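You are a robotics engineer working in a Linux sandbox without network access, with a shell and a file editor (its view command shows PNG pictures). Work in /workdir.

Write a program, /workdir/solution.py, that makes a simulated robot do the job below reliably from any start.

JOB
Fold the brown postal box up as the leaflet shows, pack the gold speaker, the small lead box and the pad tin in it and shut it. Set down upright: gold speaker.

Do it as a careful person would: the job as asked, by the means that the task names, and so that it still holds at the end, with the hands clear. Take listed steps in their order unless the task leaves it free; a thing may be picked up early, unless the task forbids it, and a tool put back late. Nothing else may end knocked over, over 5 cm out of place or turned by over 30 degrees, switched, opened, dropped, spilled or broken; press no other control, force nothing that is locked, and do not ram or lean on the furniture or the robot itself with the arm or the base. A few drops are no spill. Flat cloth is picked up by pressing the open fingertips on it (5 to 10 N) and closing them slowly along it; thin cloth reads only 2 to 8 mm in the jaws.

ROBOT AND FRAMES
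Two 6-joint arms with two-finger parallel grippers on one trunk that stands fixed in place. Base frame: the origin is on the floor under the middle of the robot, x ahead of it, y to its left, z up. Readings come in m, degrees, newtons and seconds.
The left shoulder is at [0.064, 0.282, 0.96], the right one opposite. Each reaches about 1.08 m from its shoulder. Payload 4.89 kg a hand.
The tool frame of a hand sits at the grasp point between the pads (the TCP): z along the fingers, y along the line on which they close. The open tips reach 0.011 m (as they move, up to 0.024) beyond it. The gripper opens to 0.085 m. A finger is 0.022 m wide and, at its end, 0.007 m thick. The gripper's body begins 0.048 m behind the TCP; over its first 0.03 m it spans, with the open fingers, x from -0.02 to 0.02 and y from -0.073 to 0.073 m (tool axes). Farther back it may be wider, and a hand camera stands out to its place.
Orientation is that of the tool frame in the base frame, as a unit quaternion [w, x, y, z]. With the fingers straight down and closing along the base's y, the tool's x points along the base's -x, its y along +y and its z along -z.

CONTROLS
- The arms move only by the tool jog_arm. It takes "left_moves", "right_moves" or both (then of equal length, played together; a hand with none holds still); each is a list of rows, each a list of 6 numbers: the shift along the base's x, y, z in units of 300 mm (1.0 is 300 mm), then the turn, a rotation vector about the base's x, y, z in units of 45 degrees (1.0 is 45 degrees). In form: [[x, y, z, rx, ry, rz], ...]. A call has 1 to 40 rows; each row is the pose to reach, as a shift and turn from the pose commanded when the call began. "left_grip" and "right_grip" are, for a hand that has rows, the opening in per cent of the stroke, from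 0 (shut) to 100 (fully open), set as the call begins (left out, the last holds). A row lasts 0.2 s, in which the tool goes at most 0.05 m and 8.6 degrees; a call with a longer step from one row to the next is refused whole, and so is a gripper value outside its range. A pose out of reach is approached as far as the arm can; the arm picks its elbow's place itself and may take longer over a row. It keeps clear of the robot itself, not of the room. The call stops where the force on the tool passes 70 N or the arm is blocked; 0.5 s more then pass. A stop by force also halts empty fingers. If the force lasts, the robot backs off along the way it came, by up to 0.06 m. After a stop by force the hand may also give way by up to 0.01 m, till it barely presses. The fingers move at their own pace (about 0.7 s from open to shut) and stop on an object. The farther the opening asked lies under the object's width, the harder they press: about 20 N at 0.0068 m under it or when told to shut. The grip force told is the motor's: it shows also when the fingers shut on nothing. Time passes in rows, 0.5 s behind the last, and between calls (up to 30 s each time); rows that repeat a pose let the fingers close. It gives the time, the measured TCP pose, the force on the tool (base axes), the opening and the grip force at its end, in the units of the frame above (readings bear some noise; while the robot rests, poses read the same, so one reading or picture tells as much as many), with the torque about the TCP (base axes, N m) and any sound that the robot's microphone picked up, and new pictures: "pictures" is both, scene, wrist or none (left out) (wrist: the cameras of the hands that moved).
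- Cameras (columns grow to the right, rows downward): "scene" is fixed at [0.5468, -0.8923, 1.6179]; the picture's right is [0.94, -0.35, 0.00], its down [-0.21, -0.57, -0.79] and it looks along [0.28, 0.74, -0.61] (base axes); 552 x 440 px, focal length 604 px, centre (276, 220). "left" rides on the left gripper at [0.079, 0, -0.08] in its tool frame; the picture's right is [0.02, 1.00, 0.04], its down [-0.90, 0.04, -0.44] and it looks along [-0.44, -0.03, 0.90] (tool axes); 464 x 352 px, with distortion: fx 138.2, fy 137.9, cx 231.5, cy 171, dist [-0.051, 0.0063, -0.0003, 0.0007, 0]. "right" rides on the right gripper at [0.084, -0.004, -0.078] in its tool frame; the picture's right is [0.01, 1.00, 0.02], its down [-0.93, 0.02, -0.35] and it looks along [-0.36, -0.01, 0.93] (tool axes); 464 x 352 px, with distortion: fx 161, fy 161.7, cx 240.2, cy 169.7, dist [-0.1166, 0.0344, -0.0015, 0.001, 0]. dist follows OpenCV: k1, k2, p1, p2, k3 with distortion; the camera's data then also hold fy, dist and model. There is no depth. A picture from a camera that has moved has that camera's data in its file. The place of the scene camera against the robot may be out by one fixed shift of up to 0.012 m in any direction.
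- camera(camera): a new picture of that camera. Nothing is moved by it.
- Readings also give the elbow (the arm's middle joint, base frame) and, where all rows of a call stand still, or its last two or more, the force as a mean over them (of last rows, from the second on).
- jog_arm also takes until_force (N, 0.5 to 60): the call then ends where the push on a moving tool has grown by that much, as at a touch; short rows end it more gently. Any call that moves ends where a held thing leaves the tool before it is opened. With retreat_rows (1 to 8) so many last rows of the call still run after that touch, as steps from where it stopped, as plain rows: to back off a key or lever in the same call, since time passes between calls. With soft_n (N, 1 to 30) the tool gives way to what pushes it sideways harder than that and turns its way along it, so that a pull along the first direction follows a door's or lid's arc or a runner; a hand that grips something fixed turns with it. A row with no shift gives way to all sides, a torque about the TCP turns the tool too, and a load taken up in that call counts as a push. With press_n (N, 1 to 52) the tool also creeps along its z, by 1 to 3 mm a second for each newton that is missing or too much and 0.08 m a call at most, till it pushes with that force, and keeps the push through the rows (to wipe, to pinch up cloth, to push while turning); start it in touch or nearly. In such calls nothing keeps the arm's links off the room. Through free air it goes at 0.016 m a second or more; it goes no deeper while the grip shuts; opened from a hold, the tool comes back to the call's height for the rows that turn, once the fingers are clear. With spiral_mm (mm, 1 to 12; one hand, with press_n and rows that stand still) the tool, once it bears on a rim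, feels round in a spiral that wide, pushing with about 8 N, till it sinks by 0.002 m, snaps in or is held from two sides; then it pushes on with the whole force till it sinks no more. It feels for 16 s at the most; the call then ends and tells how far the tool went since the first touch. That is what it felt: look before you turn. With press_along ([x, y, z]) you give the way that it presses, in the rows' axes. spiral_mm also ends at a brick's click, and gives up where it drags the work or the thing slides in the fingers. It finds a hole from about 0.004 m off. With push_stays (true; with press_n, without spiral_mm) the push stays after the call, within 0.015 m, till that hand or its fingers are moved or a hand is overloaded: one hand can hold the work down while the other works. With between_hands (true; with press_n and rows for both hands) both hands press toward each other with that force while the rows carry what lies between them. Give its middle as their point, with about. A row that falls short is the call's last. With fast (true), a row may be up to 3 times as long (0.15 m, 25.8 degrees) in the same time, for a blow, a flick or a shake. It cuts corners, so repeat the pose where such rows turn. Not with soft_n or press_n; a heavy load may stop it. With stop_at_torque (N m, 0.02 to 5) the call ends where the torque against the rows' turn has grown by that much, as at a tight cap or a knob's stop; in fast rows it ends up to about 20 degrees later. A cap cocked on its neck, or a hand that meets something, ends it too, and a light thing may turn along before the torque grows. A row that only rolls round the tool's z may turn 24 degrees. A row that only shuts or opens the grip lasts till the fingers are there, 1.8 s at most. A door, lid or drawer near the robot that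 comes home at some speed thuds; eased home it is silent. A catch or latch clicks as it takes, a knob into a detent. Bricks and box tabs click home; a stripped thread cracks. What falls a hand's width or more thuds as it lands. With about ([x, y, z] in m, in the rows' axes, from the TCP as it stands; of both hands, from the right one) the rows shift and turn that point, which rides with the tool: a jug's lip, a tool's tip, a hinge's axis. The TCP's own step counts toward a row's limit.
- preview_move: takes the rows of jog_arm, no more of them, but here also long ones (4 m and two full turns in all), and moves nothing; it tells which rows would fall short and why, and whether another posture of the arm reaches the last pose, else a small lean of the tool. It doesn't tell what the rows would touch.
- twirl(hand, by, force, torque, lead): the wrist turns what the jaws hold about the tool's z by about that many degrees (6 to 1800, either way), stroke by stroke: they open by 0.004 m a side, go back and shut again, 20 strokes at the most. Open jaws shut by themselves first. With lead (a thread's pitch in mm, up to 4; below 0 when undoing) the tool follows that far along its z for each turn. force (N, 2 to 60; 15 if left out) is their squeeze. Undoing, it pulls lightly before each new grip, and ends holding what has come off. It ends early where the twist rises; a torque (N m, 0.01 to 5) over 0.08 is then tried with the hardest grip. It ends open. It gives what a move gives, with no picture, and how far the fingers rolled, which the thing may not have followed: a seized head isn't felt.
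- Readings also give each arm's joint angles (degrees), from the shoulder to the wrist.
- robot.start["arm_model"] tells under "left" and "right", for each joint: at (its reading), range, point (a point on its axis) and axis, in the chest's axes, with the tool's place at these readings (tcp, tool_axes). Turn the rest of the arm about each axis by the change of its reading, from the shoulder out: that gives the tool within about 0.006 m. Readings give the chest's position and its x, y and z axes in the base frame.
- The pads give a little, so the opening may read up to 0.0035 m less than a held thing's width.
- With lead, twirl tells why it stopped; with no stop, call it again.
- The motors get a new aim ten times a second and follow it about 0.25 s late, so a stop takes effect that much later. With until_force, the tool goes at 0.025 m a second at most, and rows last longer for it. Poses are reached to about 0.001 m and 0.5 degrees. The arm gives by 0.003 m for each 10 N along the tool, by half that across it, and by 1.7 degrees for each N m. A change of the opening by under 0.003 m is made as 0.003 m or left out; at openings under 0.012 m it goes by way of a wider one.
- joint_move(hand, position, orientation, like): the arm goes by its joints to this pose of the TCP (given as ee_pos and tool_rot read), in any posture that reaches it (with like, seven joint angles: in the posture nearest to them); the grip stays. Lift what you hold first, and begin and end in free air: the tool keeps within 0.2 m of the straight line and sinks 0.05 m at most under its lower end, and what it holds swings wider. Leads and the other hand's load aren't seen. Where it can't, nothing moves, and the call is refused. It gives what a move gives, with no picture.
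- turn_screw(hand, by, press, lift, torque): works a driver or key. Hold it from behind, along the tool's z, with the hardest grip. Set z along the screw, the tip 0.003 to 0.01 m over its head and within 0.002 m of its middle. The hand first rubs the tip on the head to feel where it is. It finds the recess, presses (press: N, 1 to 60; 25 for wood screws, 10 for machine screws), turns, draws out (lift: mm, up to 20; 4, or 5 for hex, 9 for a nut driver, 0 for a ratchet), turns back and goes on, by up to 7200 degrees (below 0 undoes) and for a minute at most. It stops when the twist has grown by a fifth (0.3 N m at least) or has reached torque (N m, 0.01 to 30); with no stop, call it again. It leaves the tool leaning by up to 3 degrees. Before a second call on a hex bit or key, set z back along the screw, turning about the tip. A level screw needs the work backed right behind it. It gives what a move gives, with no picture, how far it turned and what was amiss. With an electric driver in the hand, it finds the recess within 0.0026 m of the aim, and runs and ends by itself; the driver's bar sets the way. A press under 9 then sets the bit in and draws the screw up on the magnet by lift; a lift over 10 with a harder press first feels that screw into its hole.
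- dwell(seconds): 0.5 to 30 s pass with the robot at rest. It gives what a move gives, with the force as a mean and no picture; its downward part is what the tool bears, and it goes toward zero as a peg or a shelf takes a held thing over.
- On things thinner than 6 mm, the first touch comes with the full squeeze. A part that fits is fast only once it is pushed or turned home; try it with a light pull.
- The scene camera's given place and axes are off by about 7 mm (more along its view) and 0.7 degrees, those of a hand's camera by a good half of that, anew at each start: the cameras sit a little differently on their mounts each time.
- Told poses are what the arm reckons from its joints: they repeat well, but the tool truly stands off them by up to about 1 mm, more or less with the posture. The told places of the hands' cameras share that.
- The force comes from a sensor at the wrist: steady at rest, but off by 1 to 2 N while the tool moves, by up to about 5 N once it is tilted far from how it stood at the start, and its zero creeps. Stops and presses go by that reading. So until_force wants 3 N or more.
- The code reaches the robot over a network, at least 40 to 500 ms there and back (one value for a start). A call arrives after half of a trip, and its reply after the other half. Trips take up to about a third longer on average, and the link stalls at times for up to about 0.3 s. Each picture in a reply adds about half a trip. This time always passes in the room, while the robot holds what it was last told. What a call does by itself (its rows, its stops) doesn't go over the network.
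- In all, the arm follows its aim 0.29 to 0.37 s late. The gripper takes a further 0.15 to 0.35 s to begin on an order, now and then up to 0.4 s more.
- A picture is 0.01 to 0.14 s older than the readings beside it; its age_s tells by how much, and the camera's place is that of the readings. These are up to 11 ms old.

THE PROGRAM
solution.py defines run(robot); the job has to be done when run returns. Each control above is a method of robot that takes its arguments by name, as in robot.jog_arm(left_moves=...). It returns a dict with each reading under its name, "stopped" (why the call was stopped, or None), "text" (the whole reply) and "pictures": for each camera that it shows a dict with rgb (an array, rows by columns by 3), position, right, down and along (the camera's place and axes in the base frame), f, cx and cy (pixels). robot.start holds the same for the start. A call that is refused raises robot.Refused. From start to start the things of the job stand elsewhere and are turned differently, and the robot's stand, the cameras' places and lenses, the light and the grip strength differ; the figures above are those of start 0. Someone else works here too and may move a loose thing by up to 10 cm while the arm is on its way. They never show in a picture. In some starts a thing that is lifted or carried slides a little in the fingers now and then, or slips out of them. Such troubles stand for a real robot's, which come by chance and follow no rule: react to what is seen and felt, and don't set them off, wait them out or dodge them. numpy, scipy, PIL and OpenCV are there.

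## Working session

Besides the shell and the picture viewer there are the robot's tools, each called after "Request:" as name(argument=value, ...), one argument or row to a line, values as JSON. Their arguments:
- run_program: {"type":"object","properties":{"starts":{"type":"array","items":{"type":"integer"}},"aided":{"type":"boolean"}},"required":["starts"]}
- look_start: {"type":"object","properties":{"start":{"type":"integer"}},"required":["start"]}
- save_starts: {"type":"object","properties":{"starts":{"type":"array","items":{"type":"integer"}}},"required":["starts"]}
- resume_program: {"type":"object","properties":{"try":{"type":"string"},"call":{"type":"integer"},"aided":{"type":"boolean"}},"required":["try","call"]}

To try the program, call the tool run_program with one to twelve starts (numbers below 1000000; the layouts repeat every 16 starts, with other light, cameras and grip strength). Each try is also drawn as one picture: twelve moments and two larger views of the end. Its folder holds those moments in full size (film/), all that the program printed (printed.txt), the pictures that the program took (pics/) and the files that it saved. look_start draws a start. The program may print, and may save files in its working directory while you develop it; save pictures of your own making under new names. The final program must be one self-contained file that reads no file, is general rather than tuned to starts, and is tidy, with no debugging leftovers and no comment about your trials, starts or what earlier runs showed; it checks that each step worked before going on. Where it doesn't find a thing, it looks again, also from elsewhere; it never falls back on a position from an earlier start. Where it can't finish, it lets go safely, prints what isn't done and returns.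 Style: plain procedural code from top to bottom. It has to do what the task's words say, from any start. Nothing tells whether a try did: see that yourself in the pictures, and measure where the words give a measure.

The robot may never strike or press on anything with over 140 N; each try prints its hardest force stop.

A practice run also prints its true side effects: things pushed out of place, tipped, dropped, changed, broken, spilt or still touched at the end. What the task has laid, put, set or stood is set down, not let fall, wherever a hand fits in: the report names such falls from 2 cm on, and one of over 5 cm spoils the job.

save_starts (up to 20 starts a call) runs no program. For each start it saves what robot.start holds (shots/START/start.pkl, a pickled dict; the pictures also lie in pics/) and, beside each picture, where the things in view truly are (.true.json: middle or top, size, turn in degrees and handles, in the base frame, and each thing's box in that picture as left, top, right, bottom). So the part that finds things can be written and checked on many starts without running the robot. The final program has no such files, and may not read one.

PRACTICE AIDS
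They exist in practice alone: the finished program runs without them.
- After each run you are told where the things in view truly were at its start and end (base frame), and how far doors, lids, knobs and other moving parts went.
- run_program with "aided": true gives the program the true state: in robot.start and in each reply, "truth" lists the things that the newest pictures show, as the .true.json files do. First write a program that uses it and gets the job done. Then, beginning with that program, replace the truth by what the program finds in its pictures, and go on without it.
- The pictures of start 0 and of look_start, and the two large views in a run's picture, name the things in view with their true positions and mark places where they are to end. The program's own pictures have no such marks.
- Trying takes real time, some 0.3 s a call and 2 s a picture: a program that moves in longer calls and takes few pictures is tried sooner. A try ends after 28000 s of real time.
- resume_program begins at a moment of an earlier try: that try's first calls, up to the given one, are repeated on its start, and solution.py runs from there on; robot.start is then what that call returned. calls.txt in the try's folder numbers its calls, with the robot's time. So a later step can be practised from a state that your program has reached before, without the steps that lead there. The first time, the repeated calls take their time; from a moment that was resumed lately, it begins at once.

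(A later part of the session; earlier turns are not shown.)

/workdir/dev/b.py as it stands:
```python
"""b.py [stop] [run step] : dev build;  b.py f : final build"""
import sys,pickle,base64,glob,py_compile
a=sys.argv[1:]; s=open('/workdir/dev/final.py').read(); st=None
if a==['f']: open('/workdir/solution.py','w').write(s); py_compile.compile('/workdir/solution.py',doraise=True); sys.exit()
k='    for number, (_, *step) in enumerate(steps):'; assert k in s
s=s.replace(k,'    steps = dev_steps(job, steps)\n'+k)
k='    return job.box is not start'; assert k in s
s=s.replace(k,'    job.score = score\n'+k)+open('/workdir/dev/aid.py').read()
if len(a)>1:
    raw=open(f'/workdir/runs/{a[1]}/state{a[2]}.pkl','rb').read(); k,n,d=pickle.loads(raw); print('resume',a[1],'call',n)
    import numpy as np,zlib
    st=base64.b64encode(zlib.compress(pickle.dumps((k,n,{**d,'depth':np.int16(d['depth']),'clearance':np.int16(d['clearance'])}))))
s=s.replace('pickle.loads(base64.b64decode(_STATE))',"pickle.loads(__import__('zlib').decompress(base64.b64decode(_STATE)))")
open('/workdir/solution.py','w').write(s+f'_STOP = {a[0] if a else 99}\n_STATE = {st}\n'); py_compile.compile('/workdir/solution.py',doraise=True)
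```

```bash
cd /workdir && python3 dev/b.py f && diff solution.py dev/final.py && echo same && diff dev/final.py old2/final_054.py && echo same054 && python3 dev/lint.py; ls; ls runs 2>/dev/null | tail -20
```

```text
same
same054
unused: ['run']
__pycache__
dev
old
old2
pics
runs
shots
solution.py
start0
tmp
051_start87
051_start88
051_start90
051_start91
051_start93
051_start94
051_start95
052_start91
053_start57
054_start101
054_start103
054_start104
054_start105
054_start107
054_start108
054_start109
054_start111
054_start96
054_start99
055_start107
```

```bash
cd /workdir && sed -n 1,420p dev/final.py
```

```text
"""Folds the postal box as the leaflet shows, packs the three items into it and shuts it.

Lengths are in mm, angles in degrees and poses are 4 x 4 matrices. The frame of the box has its origin under the middle
of the floor panel, x along the front wall and y toward the lid; L, W and H are its length, width and height.
"""
import re
from itertools import product
from types import SimpleNamespace

import cv2
import numpy as np
from scipy.ndimage import gaussian_filter1d, grey_erosion, map_coordinates
from scipy.spatial.transform import Rotation

HANDS = ("left", "right")
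SHOULDERS = {"left": np.array([60, 420, 960]), "right": np.array([60, -420, 960])}
OPEN = {"left": 85, "right": 85}
DOWN = np.array([0, 0, -1])
CARD = 3.0
CELL = 5
ITEMS = {"gold speaker": SimpleNamespace(round=True, frail=False, widths=(48, 48), height=50, hold=26),
         "small lead box": SimpleNamespace(round=False, frail=True, widths=(36, 46), height=30, hold=15),
         "pad tin": SimpleNamespace(round=True, frail=False, widths=(42, 42), height=24, hold=10)}


# Geometry

def sin(angle):
    return np.sin(np.radians(angle))


def cos(angle):
    return np.cos(np.radians(angle))


def polar(radius, angle):
    return radius * np.array([cos(angle), 0, sin(angle)])


def shift(x, y, z):
    pose = np.eye(4)
    pose[:3, 3] = x, y, z
    return pose


def turn(axis, angle):
    pose = np.eye(4)
    i, j = {"x": (1, 2), "y": (2, 0), "z": (0, 1)}[axis]
    pose[i, i] = pose[j, j] = cos(angle)
    pose[j, i] = sin(angle)
    pose[i, j] = -sin(angle)
    return pose


def up(pose, height):
    return shift(0, 0, height) @ pose


def transform(pose, points):
    return np.asarray(points) @ pose[:3, :3].T + pose[:3, 3]


def heading(pose):
    return np.degrees(np.arctan2(pose[1, 0], pose[0, 0]))


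def distance(a, b):
    return np.linalg.norm((a - b)[:3, 3])


def apart(a, b):
    """The farthest that a point near the box lies from itself in these two poses."""
    return np.linalg.norm((a - b)[:2, 3]) + 100 * np.linalg.norm((a - b)[:2, 0])


def turn_between(a, b):
    return Rotation.from_matrix(b[:3, :3] @ a[:3, :3].T).as_rotvec(degrees=True)


def blend(a, b, part):
    pose = a + (b - a) * part
    pose[:3, :3] = Rotation.from_rotvec(turn_between(a, b) * part, degrees=True).as_matrix() @ a[:3, :3]
    return pose


# Moving the hands

def tip_length(gap):
    """How far the fingertips stand beyond the TCP at this opening."""
    return np.sqrt(57.5 ** 2 - (gap / 2 - 5.6) ** 2) - 33.2


def fingers(gap, camera):
    """TCP pose of a hand pointing down, with the middle of its fingertips at the origin."""
    return shift(0, 0, tip_length(gap)) @ turn("z", camera) @ turn("x", 180)


def measured(job, hand):
    w, x, y, z = job.reply[hand + "_tool_rot"]
    pose = shift(*1000 * np.array(job.reply[hand + "_ee_pos"]))
    pose[:3, :3] = Rotation.from_quat([x, y, z, w]).as_matrix()
    return pose


def force(job, hand):
    return np.array(job.reply[hand + "_wrist_force"])


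def opening(job, hand):
    return 1000 * job.reply[hand + "_opening"]


def wrist(hand, pose):
    """Place of the wrist, counted from the arm's shoulder."""
    return transform(pose, [0, 0, -242]) - SHOULDERS[hand]


def spare_reach(hand, pose):
    """How much farther the arm could stretch at this pose."""
    x, y, z = wrist(hand, pose)
    return 820 - np.hypot(np.hypot(x, y) - 105, z)


def body_room(hand, pose):
    """How much nearer the wrist could come to the robot's body at this pose."""
    return np.hypot(*wrist(hand, pose)[:2]) - 288


def wrist_roll(hand, pose):
    """The angle of the arm's last joint at this pose."""
    x, y, _ = wrist(hand, pose)
    pan = np.arctan2(y, x) + np.sign(SHOULDERS[hand][1]) * np.arcsin(133 / max(133, np.hypot(x, y)))
    return (heading(pose) - np.degrees(pan)) % 360 - 180


def reachable(hand, pose):
    """The pose, leaned about the fingertips as little as the arm needs to get there."""
    x, y, _ = wrist(hand, pose)
    tips = shift(*transform(pose, [0, 0, 20])) @ turn("z", np.degrees(np.arctan2(y, x)))
    for lean in sorted(range(-20, 21), key=abs):
        leaned = tips @ turn("y", lean) @ np.linalg.inv(tips) @ pose
        if spare_reach(hand, leaned) > 3 and body_room(hand, leaned) > 0:
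            return leaned
    return pose


def within_reach(hand, pose):
    """The pose, drawn toward the shoulder till the arm reaches it with ease."""
    while spare_reach(hand, pose) < 30:
        pose = shift(*-0.02 * wrist(hand, pose)[:2], 0) @ pose
    return pose


def lookout(hand, point, camera=180):
    """Pose from which the open hand's camera looks down from about this point."""
    return within_reach(hand, shift(*point) @ fingers(85, camera))


def jog(job, rows, grips, options):
    """One call of jog_arm. A stop takes the push off a resting hand, so that push is restored."""
    call = dict(options)
    for hand, poses in rows.items():
        start, job.aim[hand] = job.aim[hand], poses[-1]
        call[hand + "_moves"] = [np.r_[(p - start)[:3, 3] / 300, turn_between(start, p) / 45].tolist() for p in poses]
        if grips.get(hand) is not None:
            call[hand + "_grip"] = min(100.0, grips[hand] / 0.85)
    reply = job.reply = job.robot.jog_arm(**call)
    job.sounds += "".join(re.findall("heard:.*", reply["text"]))
    if reply["stopped"] or "out of reach" in reply["text"]:
        wanted = dict(job.aim)
        job.aim.update({hand: measured(job, hand) for hand in (HANDS if reply["stopped"] else rows)})
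        for hand in set(HANDS) - set(rows):
            if "held thing left" in reply["text"] and distance(wanted[hand], job.aim[hand]) > 2:
                move(job, hand, [wanted[hand]], speed=40)
    return reply


def move_hands(job, paths, grips=None, speed=200, rest=0, **options):
    """Takes the hands through their poses. False after a touch that was asked for; raises if a hand can't go on."""
    rows = {hand: [job.aim[hand]] for hand in paths}
    for goals in zip(*paths.values()):
        starts, goals = [rows[hand][-1] for hand in paths], [reachable(hand, goal) for hand, goal in zip(paths, goals)]
        count = 1 + int(max(max(distance(a, b) / (0.2 * speed), np.linalg.norm(turn_between(a, b)) / 8.4)
                            for a, b in zip(starts, goals)))
        for hand, a, b in zip(paths, starts, goals):
            rows[hand] += [blend(a, b, (k + 1) / count) for k in range(count)]
    rows = {hand: poses[1:] + poses[-1:] * rest for hand, poses in rows.items()}
    repeats = 3
    while any(rows.values()):
        reply = jog(job, {hand: poses[:40] for hand, poses in rows.items()}, grips or {}, options)
        row = re.search(r"(stopped in|out of reach.*?) row (\d+).*", reply["text"])
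        done = int(row[2]) if row else 40
        if "held thing left" in reply["text"] and job.picked_at is None:
            repeats -= 1
            done -= repeats > 0
        elif reply["stopped"] and "as was asked" in reply["text"]:
            return False
        elif reply["stopped"] or any(float(gap) > 0.012 for gap in re.findall(r"short by ([\d.]+) m", reply["text"])):
            raise RuntimeError(row[0] if row else reply["stopped"])
        else:
            grips = None
        rows = {hand: poses[done:] for hand, poses in rows.items()}
    return True


def move(job, hand, path, grip=None, **options):
    return move_hands(job, {hand: path}, {hand: grip}, **options)


def route(job, hand, pose, height):
    """A way to the pose over this height above the table, on which the wrist rolls the way that it can."""
    start, goal = (up(p, max(0, job.box[2, 3] + height + tip_length(0) - p[2, 3])) for p in (job.aim[hand], pose))
    roll = wrist_roll(hand, goal) - wrist_roll(hand, start)
    return [start, blend(start @ turn("z", -roll / 2), goal @ turn("z", roll / 2), 0.5), goal, pose]


def travel(job, hand, pose, grip=None, height=110, rest=0):
    """Lifts the hand, and takes it over the work to a pose."""
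    start, *way = route(job, hand, pose, height)
    if distance(job.aim[hand], start) > 1:
        move(job, hand, [start], rest=1)
        if distance(job.aim[hand], measured(job, hand)) > 2.5:
            job.aim[hand] = measured(job, hand)
    move(job, hand, way, grip, rest=rest)


def press(job, hand, direction, push, first, limit):
    """Advances by first, then stepwise up to limit, till the hand pushes this hard; tells whether it does."""
    start, free = job.aim[hand], force(job, hand)
    depth = first
    while depth <= limit:
        move(job, hand, [shift(*depth * direction) @ start], speed=40, rest=2)
        missing = push - (free - force(job, hand)) @ direction
        if missing < 0.2 * push:
            return True
        depth += max(1.5, missing / 2.2)
    return False


# The model of the box

def set_size(job, length, width, height):
    job.L, job.W, job.H = length, width, height
    job.lid, job.flap = width - 9.8, height - 7.5


def panels(job):
    """Frame and outline of each panel of the box as it is folded now."""
    L, W, H, lid, flap = job.L, job.W, job.H, job.lid, job.flap

    def strip(length, half, taper=0):
        return [(0, -half), (length, taper - half), (length, half - taper), (0, half)]
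    plan = [("front", "floor", 0, -W / 2, -90, strip(H, L / 2)),
            ("top", "front", H, 0, 0, strip(6.6, L / 2 - 4)),
            ("inner", "top", 6.6, 0, 0, strip(H - 1.5, L / 2 - 4)),
            ("back", "floor", 0, W / 2, 90, strip(H, L / 2)),
            ("lid", "back", H, 0, 0, strip(lid, L / 2 - 5)),
            ("flap", "lid", lid, 0, 0, strip(flap, L / 2 - 10, 11))]
    for side in -1, 1:
        curve = [(0, .05), (.3, .105), (.6, .24), (.82, .39), (1, .55), (1, .78), (0, .95)]
        plan += [(("side", side), "floor", side * L / 2, 0, 90 - 90 * side, strip(H, W / 2 - 3.5)),
                 (("tab", side), "inner", H - 1.5, side * 0.285 * L, 0, strip(3, 0.095 * L)),
                 (("wing", side), "lid", 0, side * (5 - L / 2), -90 * side, [(a * flap, side * b * lid) for a, b in curve])]
        for end, ear in (-1, 0.31 * L), (1, 60.5):
            shape = [(0, 2.5), (ear, 2.5), (ear, H - 11), (0.68 * ear, H - 2), (0, H - 2)]
            plan.append((("ear", side, end), ("side", side), 0, side * end * (W / 2 - 3.5), 90 * side * end,
                         [(a, -side * end * b) for a, b in shape]))
    floor = job.box @ shift(0, W / 2, CARD / 2) @ turn("x", -job.folds.get("tipped", 0)) @ shift(0, -W / 2, 0)
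    found = {"floor": (floor, np.array(strip(L, W / 2)) - [L / 2, 0])}
    for name, parent, x, y, outward, outline in plan:
        angle = max(job.folds.get(name, 0), -0.4 * job.folds.get(parent, 0))
        found[name] = found[parent][0] @ shift(x, y, 0) @ turn("z", outward) @ turn("y", -angle), np.array(outline)
    return found


def faces(job):
    """Both faces of every panel, as polygons in the base frame."""
    return [transform(frame, np.c_[outline, np.full(len(outline), level)])
            for frame, outline in panels(job).values() for level in (-CARD / 2, CARD / 2)]


def borders(polygons, count=12):
    """Points along the edges of each polygon."""
    parts = np.arange(count)[:, None] / count
    return [(p[:, None] + (np.roll(p, -1, 0) - p)[:, None] * parts).reshape(-1, 3) for p in polygons]


def crease_frame(job, x, y, outward):
    """Frame on a crease of the box: y along the crease, x outward across the flat panel."""
    return job.box @ shift(x, y, 0) @ turn("z", outward)


def side_frame(job, side):
    return crease_frame(job, side * job.L / 2, job.W / 2 - 30, 90 - 90 * side)


def front_point(job, wall, bend, reach):
    """Point on the outside of the inner wall, from the front crease, with the wall raised and bent over so far."""
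    return polar(job.H, wall) + polar(6.6, wall + bend / 2) + polar(reach, wall + bend) + polar(CARD / 2, wall + bend - 90) + [0, 0, CARD / 2]


def front_rim(job, x):
    return job.box @ shift(x, -job.W / 2 + 3.3, job.H + CARD)


def wall_grip(job):
    """Pose in which the right hand pinches the double front wall."""
    return front_rim(job, 20) @ shift(0, 0, -39) @ fingers(10, 0)


def lid_point(job, angle, reach):
    """Point on the lid, from the back crease, with the back wall and the lid turned by this angle in all."""
    return polar(job.H, np.clip(angle - job.folds["lid"], 20, 90)) + polar(reach, angle) + [0, 0, CARD / 2]


def wall_room(job, points):
    """How far points lie inside the walls of the box."""
    return np.min([job.L / 2, job.W / 2 - 6] - np.abs(transform(np.linalg.inv(job.box), points)[..., :2]), axis=-1)


def above_box(job, hand, x, y, height, camera=180):
    point = transform(job.box, [0, 55, 0]) + [x, y - 55, height]
    return lookout(hand, point, camera)


# Seeing

def warmth(colours):
    return (colours[..., 0] - colours[..., 2]) / (colours[..., 0] + colours[..., 2] + 20)


def make_view(job, hand, picture):
    """The picture with its camera's data, its colours against the table's, and where it shows card (1) or not (-1)."""
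    pose = shift(*1000 * np.array(picture["position"]))
    pose[:3, :3] = Rotation.from_matrix(np.transpose([picture["right"], picture["down"], picture["along"]])).as_matrix()
    image = np.float32(picture["rgb"])
    part = image[:2 * len(image) // 3].reshape(-1, 3)
    light = part[:, 1] + part[:, 2]
    colours = image / job.white.setdefault(hand, np.median(part[light >= np.percentile(light, 55)], axis=0))
    card = np.where((warmth(150 * colours) > 0.12) & (colours[..., 0] > 0.2), 1, -1 * (colours.max(-1) > 0.4))
    return SimpleNamespace(hand=hand, pose=pose, image=image, colours=colours, card=np.float32(card),
                           focal=np.array([picture["f"], picture.get("fy", picture["f"])]),
                           centre=np.array([picture["cx"], picture["cy"]]) - 0.5, dist=picture.get("dist", [0] * 5))


def photograph(job, hand):
    return make_view(job, hand, job.robot.camera(camera=hand)["pictures"][hand])


def look_down(job, hand, x, y, height, camera):
    travel(job, hand, above_box(job, hand, x, y, height, camera), rest=1)
    return photograph(job, hand)


def stand_back(job):
    """Takes both hands up clear of the box, and gives their views of it."""
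    ways = {hand: route(job, hand, above_box(job, hand, 30, y, 235), 235) for hand, y in zip(HANDS, (220, -100))}
    move_hands(job, {hand: ways[hand][:1] for hand in HANDS}, speed=120)
    move_hands(job, {hand: ways[hand][1:] for hand in HANDS}, OPEN, rest=1)
    return [photograph(job, hand) for hand in HANDS]


def project(job, view, points):
    """Pixels of points in the base frame; points out of sight land far outside the picture."""
    mount = job.mount[view.hand]
    local = (transform(np.linalg.inv(view.pose), points) - mount[:3]) @ Rotation.from_rotvec(mount[3:], degrees=True).as_matrix()
    x, y = np.moveaxis(local[..., :2] / np.maximum(local[..., 2:], 1), -1, 0).clip(-9, 9)
    k1, k2, p1, p2, k3 = view.dist
    square = x * x + y * y
    gain = 1 + square * (k1 + square * (k2 + square * k3))
    bent = np.stack([x * gain + 2 * p1 * x * y + p2 * (square + 2 * x * x),
                     y * gain + 2 * p2 * x * y + p1 * (square + 2 * y * y)], -1)
    return np.where(((square < 5) & (local[..., 2] > 10))[..., None], bent * view.focal + view.centre, -999)


def sample(image, pixels):
    return cv2.remap(image, np.float32(pixels), None, cv2.INTER_LINEAR)


def silhouette(job, view, polygons, zoom=1):
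    mask = np.zeros(np.multiply(view.image.shape[:2], zoom), np.uint8)
    for border in borders(polygons):
        pixels = project(job, view, border)
        pixels = pixels[pixels[:, 0] != -999]
        if len(pixels) > 2:
            cv2.fillPoly(mask, [np.int32(16 * zoom * pixels)], 1, shift=4)
    return mask


def coverage(job, views):
    """By how many pixels the modelled box covers more card than other things."""
    return sum(np.sum(silhouette(job, view, faces(job)) * (view.card - 0.2)) for view in views)


def match_edges(job, view, reach):
    """Pairs points on the outline of the modelled box with the card's edge within reach (mm) of them."""
    polygons = faces(job)
    points = np.vstack(borders(polygons))
    pixels = project(job, view, points)
    along = np.roll(pixels, -1, 0) - pixels
    normal = along[:, ::-1] * [1, -1] / (np.linalg.norm(along, axis=1, keepdims=True) + 1e-9)
    mask = cv2.morphologyEx(silhouette(job, view, polygons, 6), cv2.MORPH_CLOSE, np.ones((19, 19)))
    ahead, behind = (sample(mask, 6 * (pixels + way * normal)[None])[0] for way in (0.25, -0.25))
    normal[ahead > behind] *= -1
    index = np.flatnonzero((ahead != behind) & ((np.arange(len(points)) + 1) % 12 > 2))
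    if not len(index):
        return index, pixels[index], normal[index]
    scale = view.focal[0] / np.linalg.norm(job.box[:3, 3] - view.pose[:3, 3])
    steps = np.arange(-int(4 * reach * scale) - 12, int(4 * reach * scale) + 13) / 4
    colours = sample(view.image, pixels[index, None] + normal[index, None] * steps[:, None])
    inside, outside = colours[:, :-20], colours[:, 20:]
    rise = gaussian_filter1d(colours[..., 2], 2.5, order=1)[:, 10:-10]
    rise *= warmth(inside) - warmth(outside) > 0.08
    rise *= (outside[..., 2] > 1.15 * inside[..., 2]) & (inside[..., 0] > 0.25 * outside[..., 0])
    best = rise[:, 1:-1].argmax(1) + 1
    before, peak, after = (rise[np.arange(len(index)), best + k] for k in (-1, 0, 1))
    good = (np.minimum(before, after) > 0) & (peak >= np.maximum(before, after))
    offset = steps[best + 10] + (after - before) / (8 * (2 * peak - before - after) + 1e-9)
    return index[good], (pixels[index] + normal[index] * offset[:, None])[good], normal[index][good]
```

```bash
cd /workdir && sed -n 420,800p dev/final.py
```

```text
def fit_box(job, views, loose=(), height_doubt=0):
    """Fits the box's place and loose creases to the views; with a height_doubt, also its size and the camera mounts."""
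    def misfit(change):
        values = start.copy()
        values[free] += change * spread[free]
        job.box = shift(*values[:3]) @ turn("z", values[3])
        set_size(job, *values[4:7])
        job.mount = {"left": values[7:13], "right": values[13:19]}
        job.folds.update(zip(loose, values[19:]))
        points = np.vstack(borders(faces(job)))
        return np.concatenate([((project(job, view, points[index]) - seen) * normal).sum(1)
                               for view, (index, seen, normal) in zip(views, matches)])
    start = np.r_[job.box[:3, 3], heading(job.box), job.L, job.W, job.H, job.mount["left"], job.mount["right"],
                  [job.folds.get(name, 0) for name in loose]]
    size_and_mounts = (height_doubt > 0) * np.array([15, 15, 5] + [3, 3, 4, .4, .4, .4] * 2)
    spread = np.r_[15, 15, height_doubt, 5, size_and_mounts, [12] * len(loose)]
    free = spread > 0
    change = np.zeros(free.sum())
    for reach in 24, 12, 6, 4, 3:
        matches = [match_edges(job, view, reach) for view in views]
        errors = misfit(change)
        slopes = np.transpose([(misfit(change + step) - errors) / 0.01 for step in 0.01 * np.eye(len(change))])
        origin = errors - slopes @ change
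        for tolerance in np.geomspace(reach / 3, 0.7, 5):
            weighted = slopes.T / (1 + (errors / tolerance) ** 2)
            change = np.linalg.solve(weighted @ slopes + np.eye(len(change)), -weighted @ origin)
            errors = origin + slopes @ change
        errors = misfit(change)
    return np.sum(np.abs(errors) < 1)


def table_cells(height):
    """Points of a grid over the table; all maps of the table use these cells."""
    x, y = np.mgrid[0:1300:CELL, -600:900:CELL]
    return np.dstack([x, y, np.full(x.shape, height)])


def read_map(cells, points):
    return map_coordinates(cells, np.moveaxis((points - table_cells(0)[0, 0])[..., :2] / CELL, -1, 0), order=1)


def footprint(polygons):
    """The cells that polygons round the origin cover."""
    shape = np.zeros((241, 241), np.float32)
    for polygon in polygons:
        cv2.fillPoly(shape, [np.int32(16 * (polygon[:, 1::-1] / CELL + 120))], 1, shift=4)
    return shape


def overlap(cells, shape):
    """For each cell: the sum of the cells under the shape when its origin lies there."""
    return cv2.filter2D(np.float32(cells), -1, shape, borderType=cv2.BORDER_CONSTANT)


def search_box(job, views, turns, span):
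    """Moves the model, by span at most, to where it best covers the card seen; tells whether it found such a place."""
    cells = table_cells(job.box[2, 3])
    evidence = [sample(view.card, project(job, view, cells)) for view in views]
    start, found = job.box, []
    for angle in turns:
        job.box = start @ turn("z", angle)
        polygons = [p - start[:3, 3] for p in faces(job)]
        score = -9.0 * (np.linalg.norm(cells - start[:3, 3], axis=-1) > span)
        for view, seen in zip(views, evidence):
            eye = (view.pose - start)[:3, 3]
            shape = footprint([eye + (p - eye) * eye[2] / np.maximum(eye[2] - p[:, 2:], 50) for p in polygons])
            score += overlap(seen, 1.5 * shape - 0.5 * cv2.dilate(shape, np.ones((7, 7)))) / shape.sum() / len(views)
        best = np.unravel_index(score.argmax(), score.shape)
        found.append((score[best], shift(*cells[best] - start[:3, 3]) @ job.box))
    score, job.box = max(found + [(0.2, start)], key=lambda entry: entry[0])
    return job.box is not start


def locate(job, views):
    """Fits the box anew, where it was or where else it covers the card seen better, and tells how far it has moved."""
    before, found = job.box, []
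    postures = [dict(job.folds, tipped=angle) for angle in (0, job.folds["back"])] if "tipped" in job.folds else [job.folds]
    for folds, elsewhere in product(postures, (False, True)):
        job.box, job.folds = before, dict(folds)
        if not elsewhere or search_box(job, views, range(-45, 46, 3), 150) and apart(before, job.box) > 10:
            fit_box(job, views, list(folds))
            found.append((coverage(job, views) - 100 * elsewhere, job.box, job.folds))
    score, job.box, job.folds = max(found, key=lambda entry: entry[0])
    return apart(before, job.box) if score > 2000 else np.inf


def read_fold(job, view, name, expected):
    """The angle of a crease at which the modelled box best covers the card in the view."""
    scores = {}
    for angle in range(0, 130, 5):
        job.folds[name] = angle
        scores[angle] = coverage(job, [view]) - 2 * abs(angle - expected)
    job.folds[name] = max(scores, key=scores.get)
    return job.folds[name]


def map_table(job, views):
    """Finds how far each cell lies behind the table's front edge, and how far from other things."""
    cells = table_cells(job.box[2, 3])
    own = np.zeros(cells.shape[:2], np.float32)
    for polygon in faces(job):
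        cv2.fillPoly(own, [np.int32((polygon - cells[0, 0])[:, 1::-1] / CELL + 0.5)], 1)
    near_own = cv2.dilate(own, np.ones((7, 7))) > 0
    plain, marked, step = (np.zeros(own.shape) for _ in range(3))
    for view in views:
        local = transform(np.linalg.inv(view.pose), cells)
        pixels = project(job, view, cells)
        colours = sample(cv2.GaussianBlur(view.colours, (0, 0), 0.7), pixels)
        light = np.log(colours.mean(-1) + 0.1)
        hidden = (colours.max(-1) == 0) | ((local[..., 1] > 0) & (colours.max(-1) < 0.4) & (warmth(150 * colours) < 0.1))
        visible = (cv2.dilate(np.uint8(hidden), np.ones((11, 11))) == 0) & (local[..., 1] < 0.4 * local[..., 2])
        ahead, across = np.gradient(light)
        busy = ((np.hypot(ahead, across) > 0.035) | (warmth(150 * colours) > 0.1)) & ~near_own | (warmth(150 * colours) < -0.15)
        plain += visible & ~busy
        marked += visible & busy
        step += np.clip(ahead, -0.08, 0.08) * (visible & ~near_own & (cells[..., 0] > 175))
    lines = []
    for angle in np.arange(-15, 15.5, 0.5):
        depth = cells @ [cos(angle), sin(angle), 0]
        votes, bounds = np.histogram(depth, np.arange(100 + CELL / 2, job.box[:3, 3] @ [cos(angle), sin(angle), 0], CELL), weights=step)
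        lines.append((votes.max(), angle, bounds[votes.argmax()] + CELL / 2))
    _, angle, edge = max(lines)
    job.depth = cells @ [cos(angle), sin(angle), 0] - edge
    taken = np.uint8((marked > 0) & (marked >= plain) & (job.depth > 25))
    _, labels, stats, _ = cv2.connectedComponentsWithStats(taken)
    taken[stats[labels, cv2.CC_STAT_AREA] < 12] = 0
    taken = cv2.morphologyEx(taken, cv2.MORPH_CLOSE, cv2.getStructuringElement(cv2.MORPH_ELLIPSE, (15, 15)))
    job.clearance = CELL * cv2.distanceTransform(1 - taken, cv2.DIST_L2, 5)


def top_patterns(name, colours, x, y):
    """Pairs of a colour's share in each cell and the weights with which it belongs on the top of an item."""
    red, green, blue = np.moveaxis(colours, -1, 0)
    tint = warmth(150 * colours)

    def weights(outside, surround):
        inside = np.clip(0.5 - outside / 3, 0, 1)
        around = np.clip(3 - outside / 3, 0, 1) - inside
        return inside / inside.sum() - surround * around / around.sum()
    if name == "gold speaker":
        gold = np.clip((red - blue - 0.15) / 0.25, 0, 1) * (tint > 0.38) * (green > 0.56 * red)
        return [(gold, weights(np.hypot(x, y) - 24, 0.6))]
    if name == "pad tin":
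        label = (green > 1.08 * red) & (green > 1.12 * blue) & (green > 0.35)
        return [(label, weights(np.hypot(x, y) - 18.5, 0.8))]
    orange = (green < 0.8 * red) & (red - green > 0.9 * (green - blue)) & (red > 0.5)
    white = np.clip((colours.min(-1) - 0.4) / 0.6, 0, 1)
    return [(orange, weights(np.maximum(abs(x) - 18, abs(y + 14.5) - 8.5), 0.7)),
            (white, weights(np.maximum(abs(x) - 18, abs(y - 8.5) - 14.5), 0.3))]


def spot_item(job, view, name, near, span):
    """Pose of the foot of an item that stands within span of a place, or None if the view doesn't show it."""
    cell = span / 70
    x, y = np.mgrid[-70:71, -70:71] * cell
    cells = np.dstack([x + near[0], y + near[1], np.full(x.shape, job.box[2, 3] + 4 + ITEMS[name].height)])
    colours = sample(view.colours, project(job, view, cells))
    x, y = np.mgrid[-int(40 / cell):int(40 / cell) + 1, -int(40 / cell):int(40 / cell) + 1] * cell
    found = []
    for angle in [0] if ITEMS[name].round else range(0, 360, 3):
        patterns = top_patterns(name, colours, x * cos(angle) + y * sin(angle), y * cos(angle) - x * sin(angle))
        score = np.prod([overlap(share, weights).clip(0) for share, weights in patterns], axis=0) ** (1 / len(patterns))
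        best = np.unravel_index(score.argmax(), score.shape)
        found.append((score[best], shift(*cells[best][:2], job.box[2, 3] + 4) @ turn("z", angle)))
    score, pose = max(found, key=lambda entry: entry[0])
    return pose if score > 0.42 else None


# Finding the flat box and laying it ready

def calibrate(job):
    """Feels the height of the flat box, and measures it and the cameras' mounts from several sides."""
    before = job.box
    move_hands(job, {"left": [above_box(job, "left", 0, 260, 200, 90)], "right": [above_box(job, "right", 0, -30, 180, 270)]},
               OPEN, rest=1)
    views = [photograph(job, hand) for hand in HANDS]
    move_hands(job, {"left": [above_box(job, "left", 0, 60, 230, 90)], "right": [above_box(job, "right", -60, -200, 200)]}, rest=1)
    views += [photograph(job, hand) for hand in HANDS]
    for y, height, camera in (100, 230, 180), (40, 150, 270), (0, 170, 180):
        move(job, "left", [above_box(job, "left", 0, y, height, camera)], rest=1)
        views.append(photograph(job, "left"))
    if locate(job, views[-1:]) > 20:
        return False
    move(job, "left", [up(shift(*job.box[:3, 3]) @ fingers(0, 180), 15)], 0, rest=3)
    touched = press(job, "left", DOWN, 8, 12, 28)
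    job.box = up(job.box, measured(job, "left")[2, 3] - tip_length(0) - CARD - job.box[2, 3])
    move(job, "left", [up(job.aim["left"], 40), above_box(job, "left", 0, 120, 170)])
    return touched and fit_box(job, views, height_doubt=0.5) > 400 and apart(before, job.box) < 15


def find_blank(job):
    """Looks over the table from several places till the flat box is seen, and measures it."""
    for x in 580, 700, 460:
        move_hands(job, {hand: [lookout(hand, [*job.aim[hand][:2, 3], 1100]), lookout(hand, [x, y, 1100], 270)]
                         for hand, y in zip(HANDS, (480, -140))}, OPEN, rest=1)
        views = [photograph(job, hand) for hand in HANDS]
        move_hands(job, {"left": [lookout("left", [x, 170, 1100], 270)], "right": [lookout("right", [450, -250, 1100])]}, rest=1)
        views.append(photograph(job, "left"))
        job.box, job.mount = shift(x, 170, 750), dict.fromkeys(HANDS, np.zeros(6))
        set_size(job, 200, 130, 61)
        if search_box(job, views, range(0, 360, 5), 700) and fit_box(job, views, height_doubt=20) > 200:
            map_table(job, views)
            if calibrate(job):
                return True
    return False


def crowding(job, pivot, angle, margin, extra):
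    """For each cell: how much the box would crowd other things, the robot or the table's edge with its pivot there."""
    polygons = [transform(turn("z", angle) @ np.linalg.inv(pivot), polygon) for polygon in faces(job) + extra]
    nearest = table_cells(0)[..., 0] + np.vstack(polygons)[:, 0].min()
    return (overlap(np.clip(1 - job.clearance / margin, 0, 1) ** 2, footprint(polygons)) * margin
            + np.maximum(0, 200 - nearest) ** 2 + np.maximum(0, job.L / 2 + 6 - job.depth) ** 2)


def awkwardness(job, pivot):
    """For each cell: how bad a place to work at it is for the pivot of the box."""
    x, y, _ = np.moveaxis(table_cells(0) - (np.linalg.inv(job.box) @ pivot)[:3, 3], -1, 0)
    hand = transform(job.box, [[a, b - job.W / 2 - 2 * job.H, 0] for a, b in ((-15, 0), (15, 0), (15, -50), (-15, -50))])
    too_near = np.maximum(0, 380 + job.L / 2 + job.H - x)
    too_far = np.maximum(0, np.hypot(x + 20 - SHOULDERS["right"][0], y - job.W / 2 - SHOULDERS["right"][1]) - 915)
    return crowding(job, pivot, 0, 50, [hand]) + np.hypot(x - 555, y - 140) + too_near ** 2 / 2 + 2 * too_far ** 2


def plan_drag(job, pivot):
    """Poses by which the pivot of the flat box gets to a good place to work at, with the lid to the left."""
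    cells = table_cells(job.box[2, 3])
    angles = [heading(pivot)] * 8 + list(np.linspace(heading(pivot), 0, 2 + int(abs(heading(pivot)) / 5))) + [0] * 8
    strides = np.sum(np.mgrid[-3:4, -3:4] ** 2, axis=0) ** 0.7
    totals = [100 * np.linalg.norm(cells - pivot[:3, 3], axis=-1) ** 2]
    for angle in angles:
        totals.append(grey_erosion(totals[-1], structure=-strides) + crowding(job, pivot, angle, 25, []) / 10)
    i, j = np.unravel_index(np.argmin(totals.pop() + 3 * awkwardness(job, pivot)), job.depth.shape)
    path = []
    for angle, total in zip(angles[::-1], totals[::-1]):
        path.insert(0, shift(*cells[i, j]) @ turn("z", angle))
        di, dj = np.unravel_index(np.argmin(total[i - 3:i + 4, j - 3:j + 4] + strides), strides.shape)
        i, j = i + di - 3, j + dj - 3
    return [pivot] + [pose for before, pose in zip([pivot] + path, path) if apart(before, pose) > 0]


def sliding_tip(job, hand, x, y, motions):
    """Pose of the open hand with one pad on the table against the card's edge, as upright as the motions allow."""
    outward = np.sign(x)
    for lean in sorted(range(-20, 21, 5), key=abs):
        frame = job.box @ shift(x, y, 11 * abs(sin(lean)) - 1) @ turn("x", lean) @ turn("y", 4 * outward)
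        tip = min((frame @ shift(-42.5 * outward, 0, 0) @ fingers(85, camera) for camera in (90, 270)),
                  key=lambda pose: max(abs(wrist_roll(hand, moved)) for moved in motions @ pose))
        if all(spare_reach(hand, moved) > 5 and body_room(hand, moved) > 10 for moved in motions @ tip):
            break
    return tip, abs(lean)


def drag(job, path):
    """Sets a finger of each hand into a notch of the flat box and slides it between them along the path."""
    motions = [pose @ np.linalg.inv(path[0]) for pose in path]
    options = []
    for side in -1, 1:
        notches = [(side * (job.L / 2 + 82 - job.H), job.W / 2 + 70, side * 22, 9),
                   (-side * (job.L / 2 + 1), -job.W / 2 - 0.31 * job.L - 9.5, -side * 10, -10)]
        for order in notches, notches[::-1]:
            tips, outward, score = {}, {}, 0
            for hand, (x, y, dx, dy) in zip(HANDS, order):
                tips[hand], lean = sliding_tip(job, hand, x, y, motions)
                outward[hand] = shift(*job.box[:3, :2] @ [dx, dy])
                track = (motions @ job.box @ shift(x, y, 0))[:, :3, 3]
                overhang = np.maximum(0, 22 - read_map(job.depth, track))
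                score += np.sign(SHOULDERS[hand][1]) * track[:, 1] - 10 * overhang - 10 * lean
            options.append((score.min(), tips, outward))
    _, tips, outward = max(options, key=lambda option: option[0])
    move_hands(job, {hand: [up(outward[hand] @ tips[hand], z) for z in (120, 80)] for hand in HANDS}, OPEN, rest=2)
    if locate(job, [photograph(job, hand) for hand in HANDS]) < 8:
        move_hands(job, {hand: [up(outward[hand] @ tips[hand], z) for z in (12, 6, 3, 1.5, 0)] for hand in HANDS}, speed=80, rest=1)
        move_hands(job, {hand: motions @ tips[hand] for hand in HANDS}, speed=70, rest=1)
        move_hands(job, {hand: [up(motions[-1] @ outward[hand] @ tips[hand], 8)] for hand in HANDS}, speed=60)
        job.box = motions[-1] @ job.box


def lay_ready(job):
    """Brings the flat box to where both hands can work on it."""
    for _ in range(6):
        path = plan_drag(job, job.box @ shift(0, 55, 0))
        askew = abs(heading(job.box))
        if askew < 3 and apart(path[0], path[-1]) < 15:
            return True
        drag(job, [pose for pose in path if abs(heading(pose)) >= askew * (1 - 1 / (1 + askew // 90))])
        if locate(job, stand_back(job)) == np.inf:
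            break
    return False


# Folding

def hold_down(job, hand, y, lean, raised=0):
    """Presses the box to the table with shut fingers that lean out of the other hand's way."""
    side = 1 if hand == "right" else -1
    pose = job.box @ shift(0, y, CARD) @ turn("x", side * lean) @ shift(0, side * 5, 0) @ fingers(0, 180)
    if distance(measured(job, hand), pose) < 12 and force(job, hand)[2] > 15:
        return True
    radius = y - job.W / 2
    arc = [shift(*job.box[:3, 1] * radius * (cos(a) - 1)) @ up(pose, 6 + radius * sin(a))
           for a in np.linspace(raised, 0, 1 + raised // 6)]
    travel(job, hand, arc[0], 0, height=180 if raised else 110)
    move(job, hand, arc, speed=50, rest=1)
    free = force(job, hand)
    pressed = press(job, hand, DOWN, 30, 17, 32)
    move(job, hand, [shift(*(force(job, hand) - free)[:2] / 2.2, 0) @ job.aim[hand]])
    return pressed


def lift_edge(job, hand, frame, camera, width, angle, flat=True, shrink=0):
    """Pushes one pad of the open hand against a panel's edge and swings it up; a flat panel is first felt for."""
    def pose(point):
        return frame @ shift(*point) @ turn("y", 5) @ shift(-42.5, 0, 0) @ fingers(85, camera)
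    if flat:
        for bearing in 2.5, 4, 6:
            travel(job, hand, pose([width + 10, 0, 6]), 85, rest=2)
            level, free = pose([0, 0, 0]), force(job, hand)
            if press(job, hand, DOWN, 4, 8.5, 11):
                level = up(job.aim[hand], ((force(job, hand) - free)[2] - bearing) / 2.5)
            move(job, hand, [pose([width + 9, 0, (level - pose([0, 0, 0]))[2, 3]])], speed=30, rest=1)
            if press(job, hand, -frame[:3, 0], 7, 11, 22):
                break
        else:
            return False
        radius = width + (job.aim[hand] - pose([width, 0, 0]))[:3, 3] @ frame[:3, 0]
    else:
        radius = width - 3
        move(job, hand, [pose([width + 12, 0, 20]), pose([width + 8, 0, 1]), pose([radius, 0, 1])], speed=60)
    move(job, hand, [pose(polar(radius - shrink * min(1, a / 25), a)) for a in np.linspace(4, angle, 11)], speed=60, rest=2)
    move(job, hand, [pose(polar(width + 14, a)) for a in np.linspace(angle, 35, 3)], speed=100)
    return True


def push_over(job, frame, camera, width, angle, lean=10, tilt=0, begin=12, rest=4):
    """Pushes a lifted panel on to this angle with the shut left fingers, and lets it spring back gently."""
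    def pose(a, clear=0):
        point = polar(width, a) + polar(CARD / 2, a - 90) - polar(14, max(a, 90 - lean)) + [clear, 0, CARD / 2]
        point[2] = max(point[2], 12 * sin(lean) + 3 * cos(a)) + 11 * abs(sin(tilt))
        poses = [frame @ shift(*point) @ turn("y", b) @ turn("x", tilt) @ shift(6.5, 0, 0) @ fingers(0, camera)
                 for b in range(lean, -3, -1)]
        return next((p for p in poses if body_room("left", p) > 0), poses[-1])
    start = pose(begin, 3 + 25 * sin(lean))
    travel(job, "left", start @ shift(0, 0, -45), 0, rest=2)
    move(job, "left", [start] + [pose(angle + 20 - a) for a in np.geomspace(angle + 17 - begin, 20, 22)], speed=100, rest=rest)
    move(job, "left", [pose(a) for a in np.linspace(angle, min(60, angle / 2.5), 7)[1:]])


def fold_panel(job, name, frame, camera, width, angle, lean=10, tilt=0):
    """Overbends a panel to this angle, and looks whether it stays up when let go."""
    expected = 0.55 * angle - 10
    x, y, _ = (np.linalg.inv(job.box) @ frame)[:3, 3]
    for _ in range(3):
        if name in job.creased:
            break
        if job.folds.get(name, 0) < 30:
            lift_edge(job, "left", frame, camera, width, 55)
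        job.folds[name] = expected
        push_over(job, frame, camera, width, angle, lean, tilt, rest=9 if angle > 150 else 3)
        if read_fold(job, look_down(job, "left", x / 2, y - 10, 160, 90), name, expected) > expected - 20:
            job.creased.add(name)
    return name in job.creased


def raise_sides(job):
    """Folds both side walls up."""
    if not (hold_down(job, "right", 20 - job.W / 2, 32) and locate(job, [photograph(job, "left")]) < 12):
        return False
    for side in -1, 1:
        job.folds["ear", side, 1] = job.folds["ear", side, -1] = -30
        if not fold_panel(job, ("side", side), side_frame(job, side), 90 * side, job.H, 166):
            return False
    return True


def fold_ear(job, side, end):
    """Takes an ear loosely between the fingers and overbends it inward; tells whether it was still between them."""
    hinge = job.box @ shift(side * job.L / 2, end * (job.W / 2 - 3.5), 0) @ turn("y", side * 6) @ shift(0, 0, job.H - 23)
```

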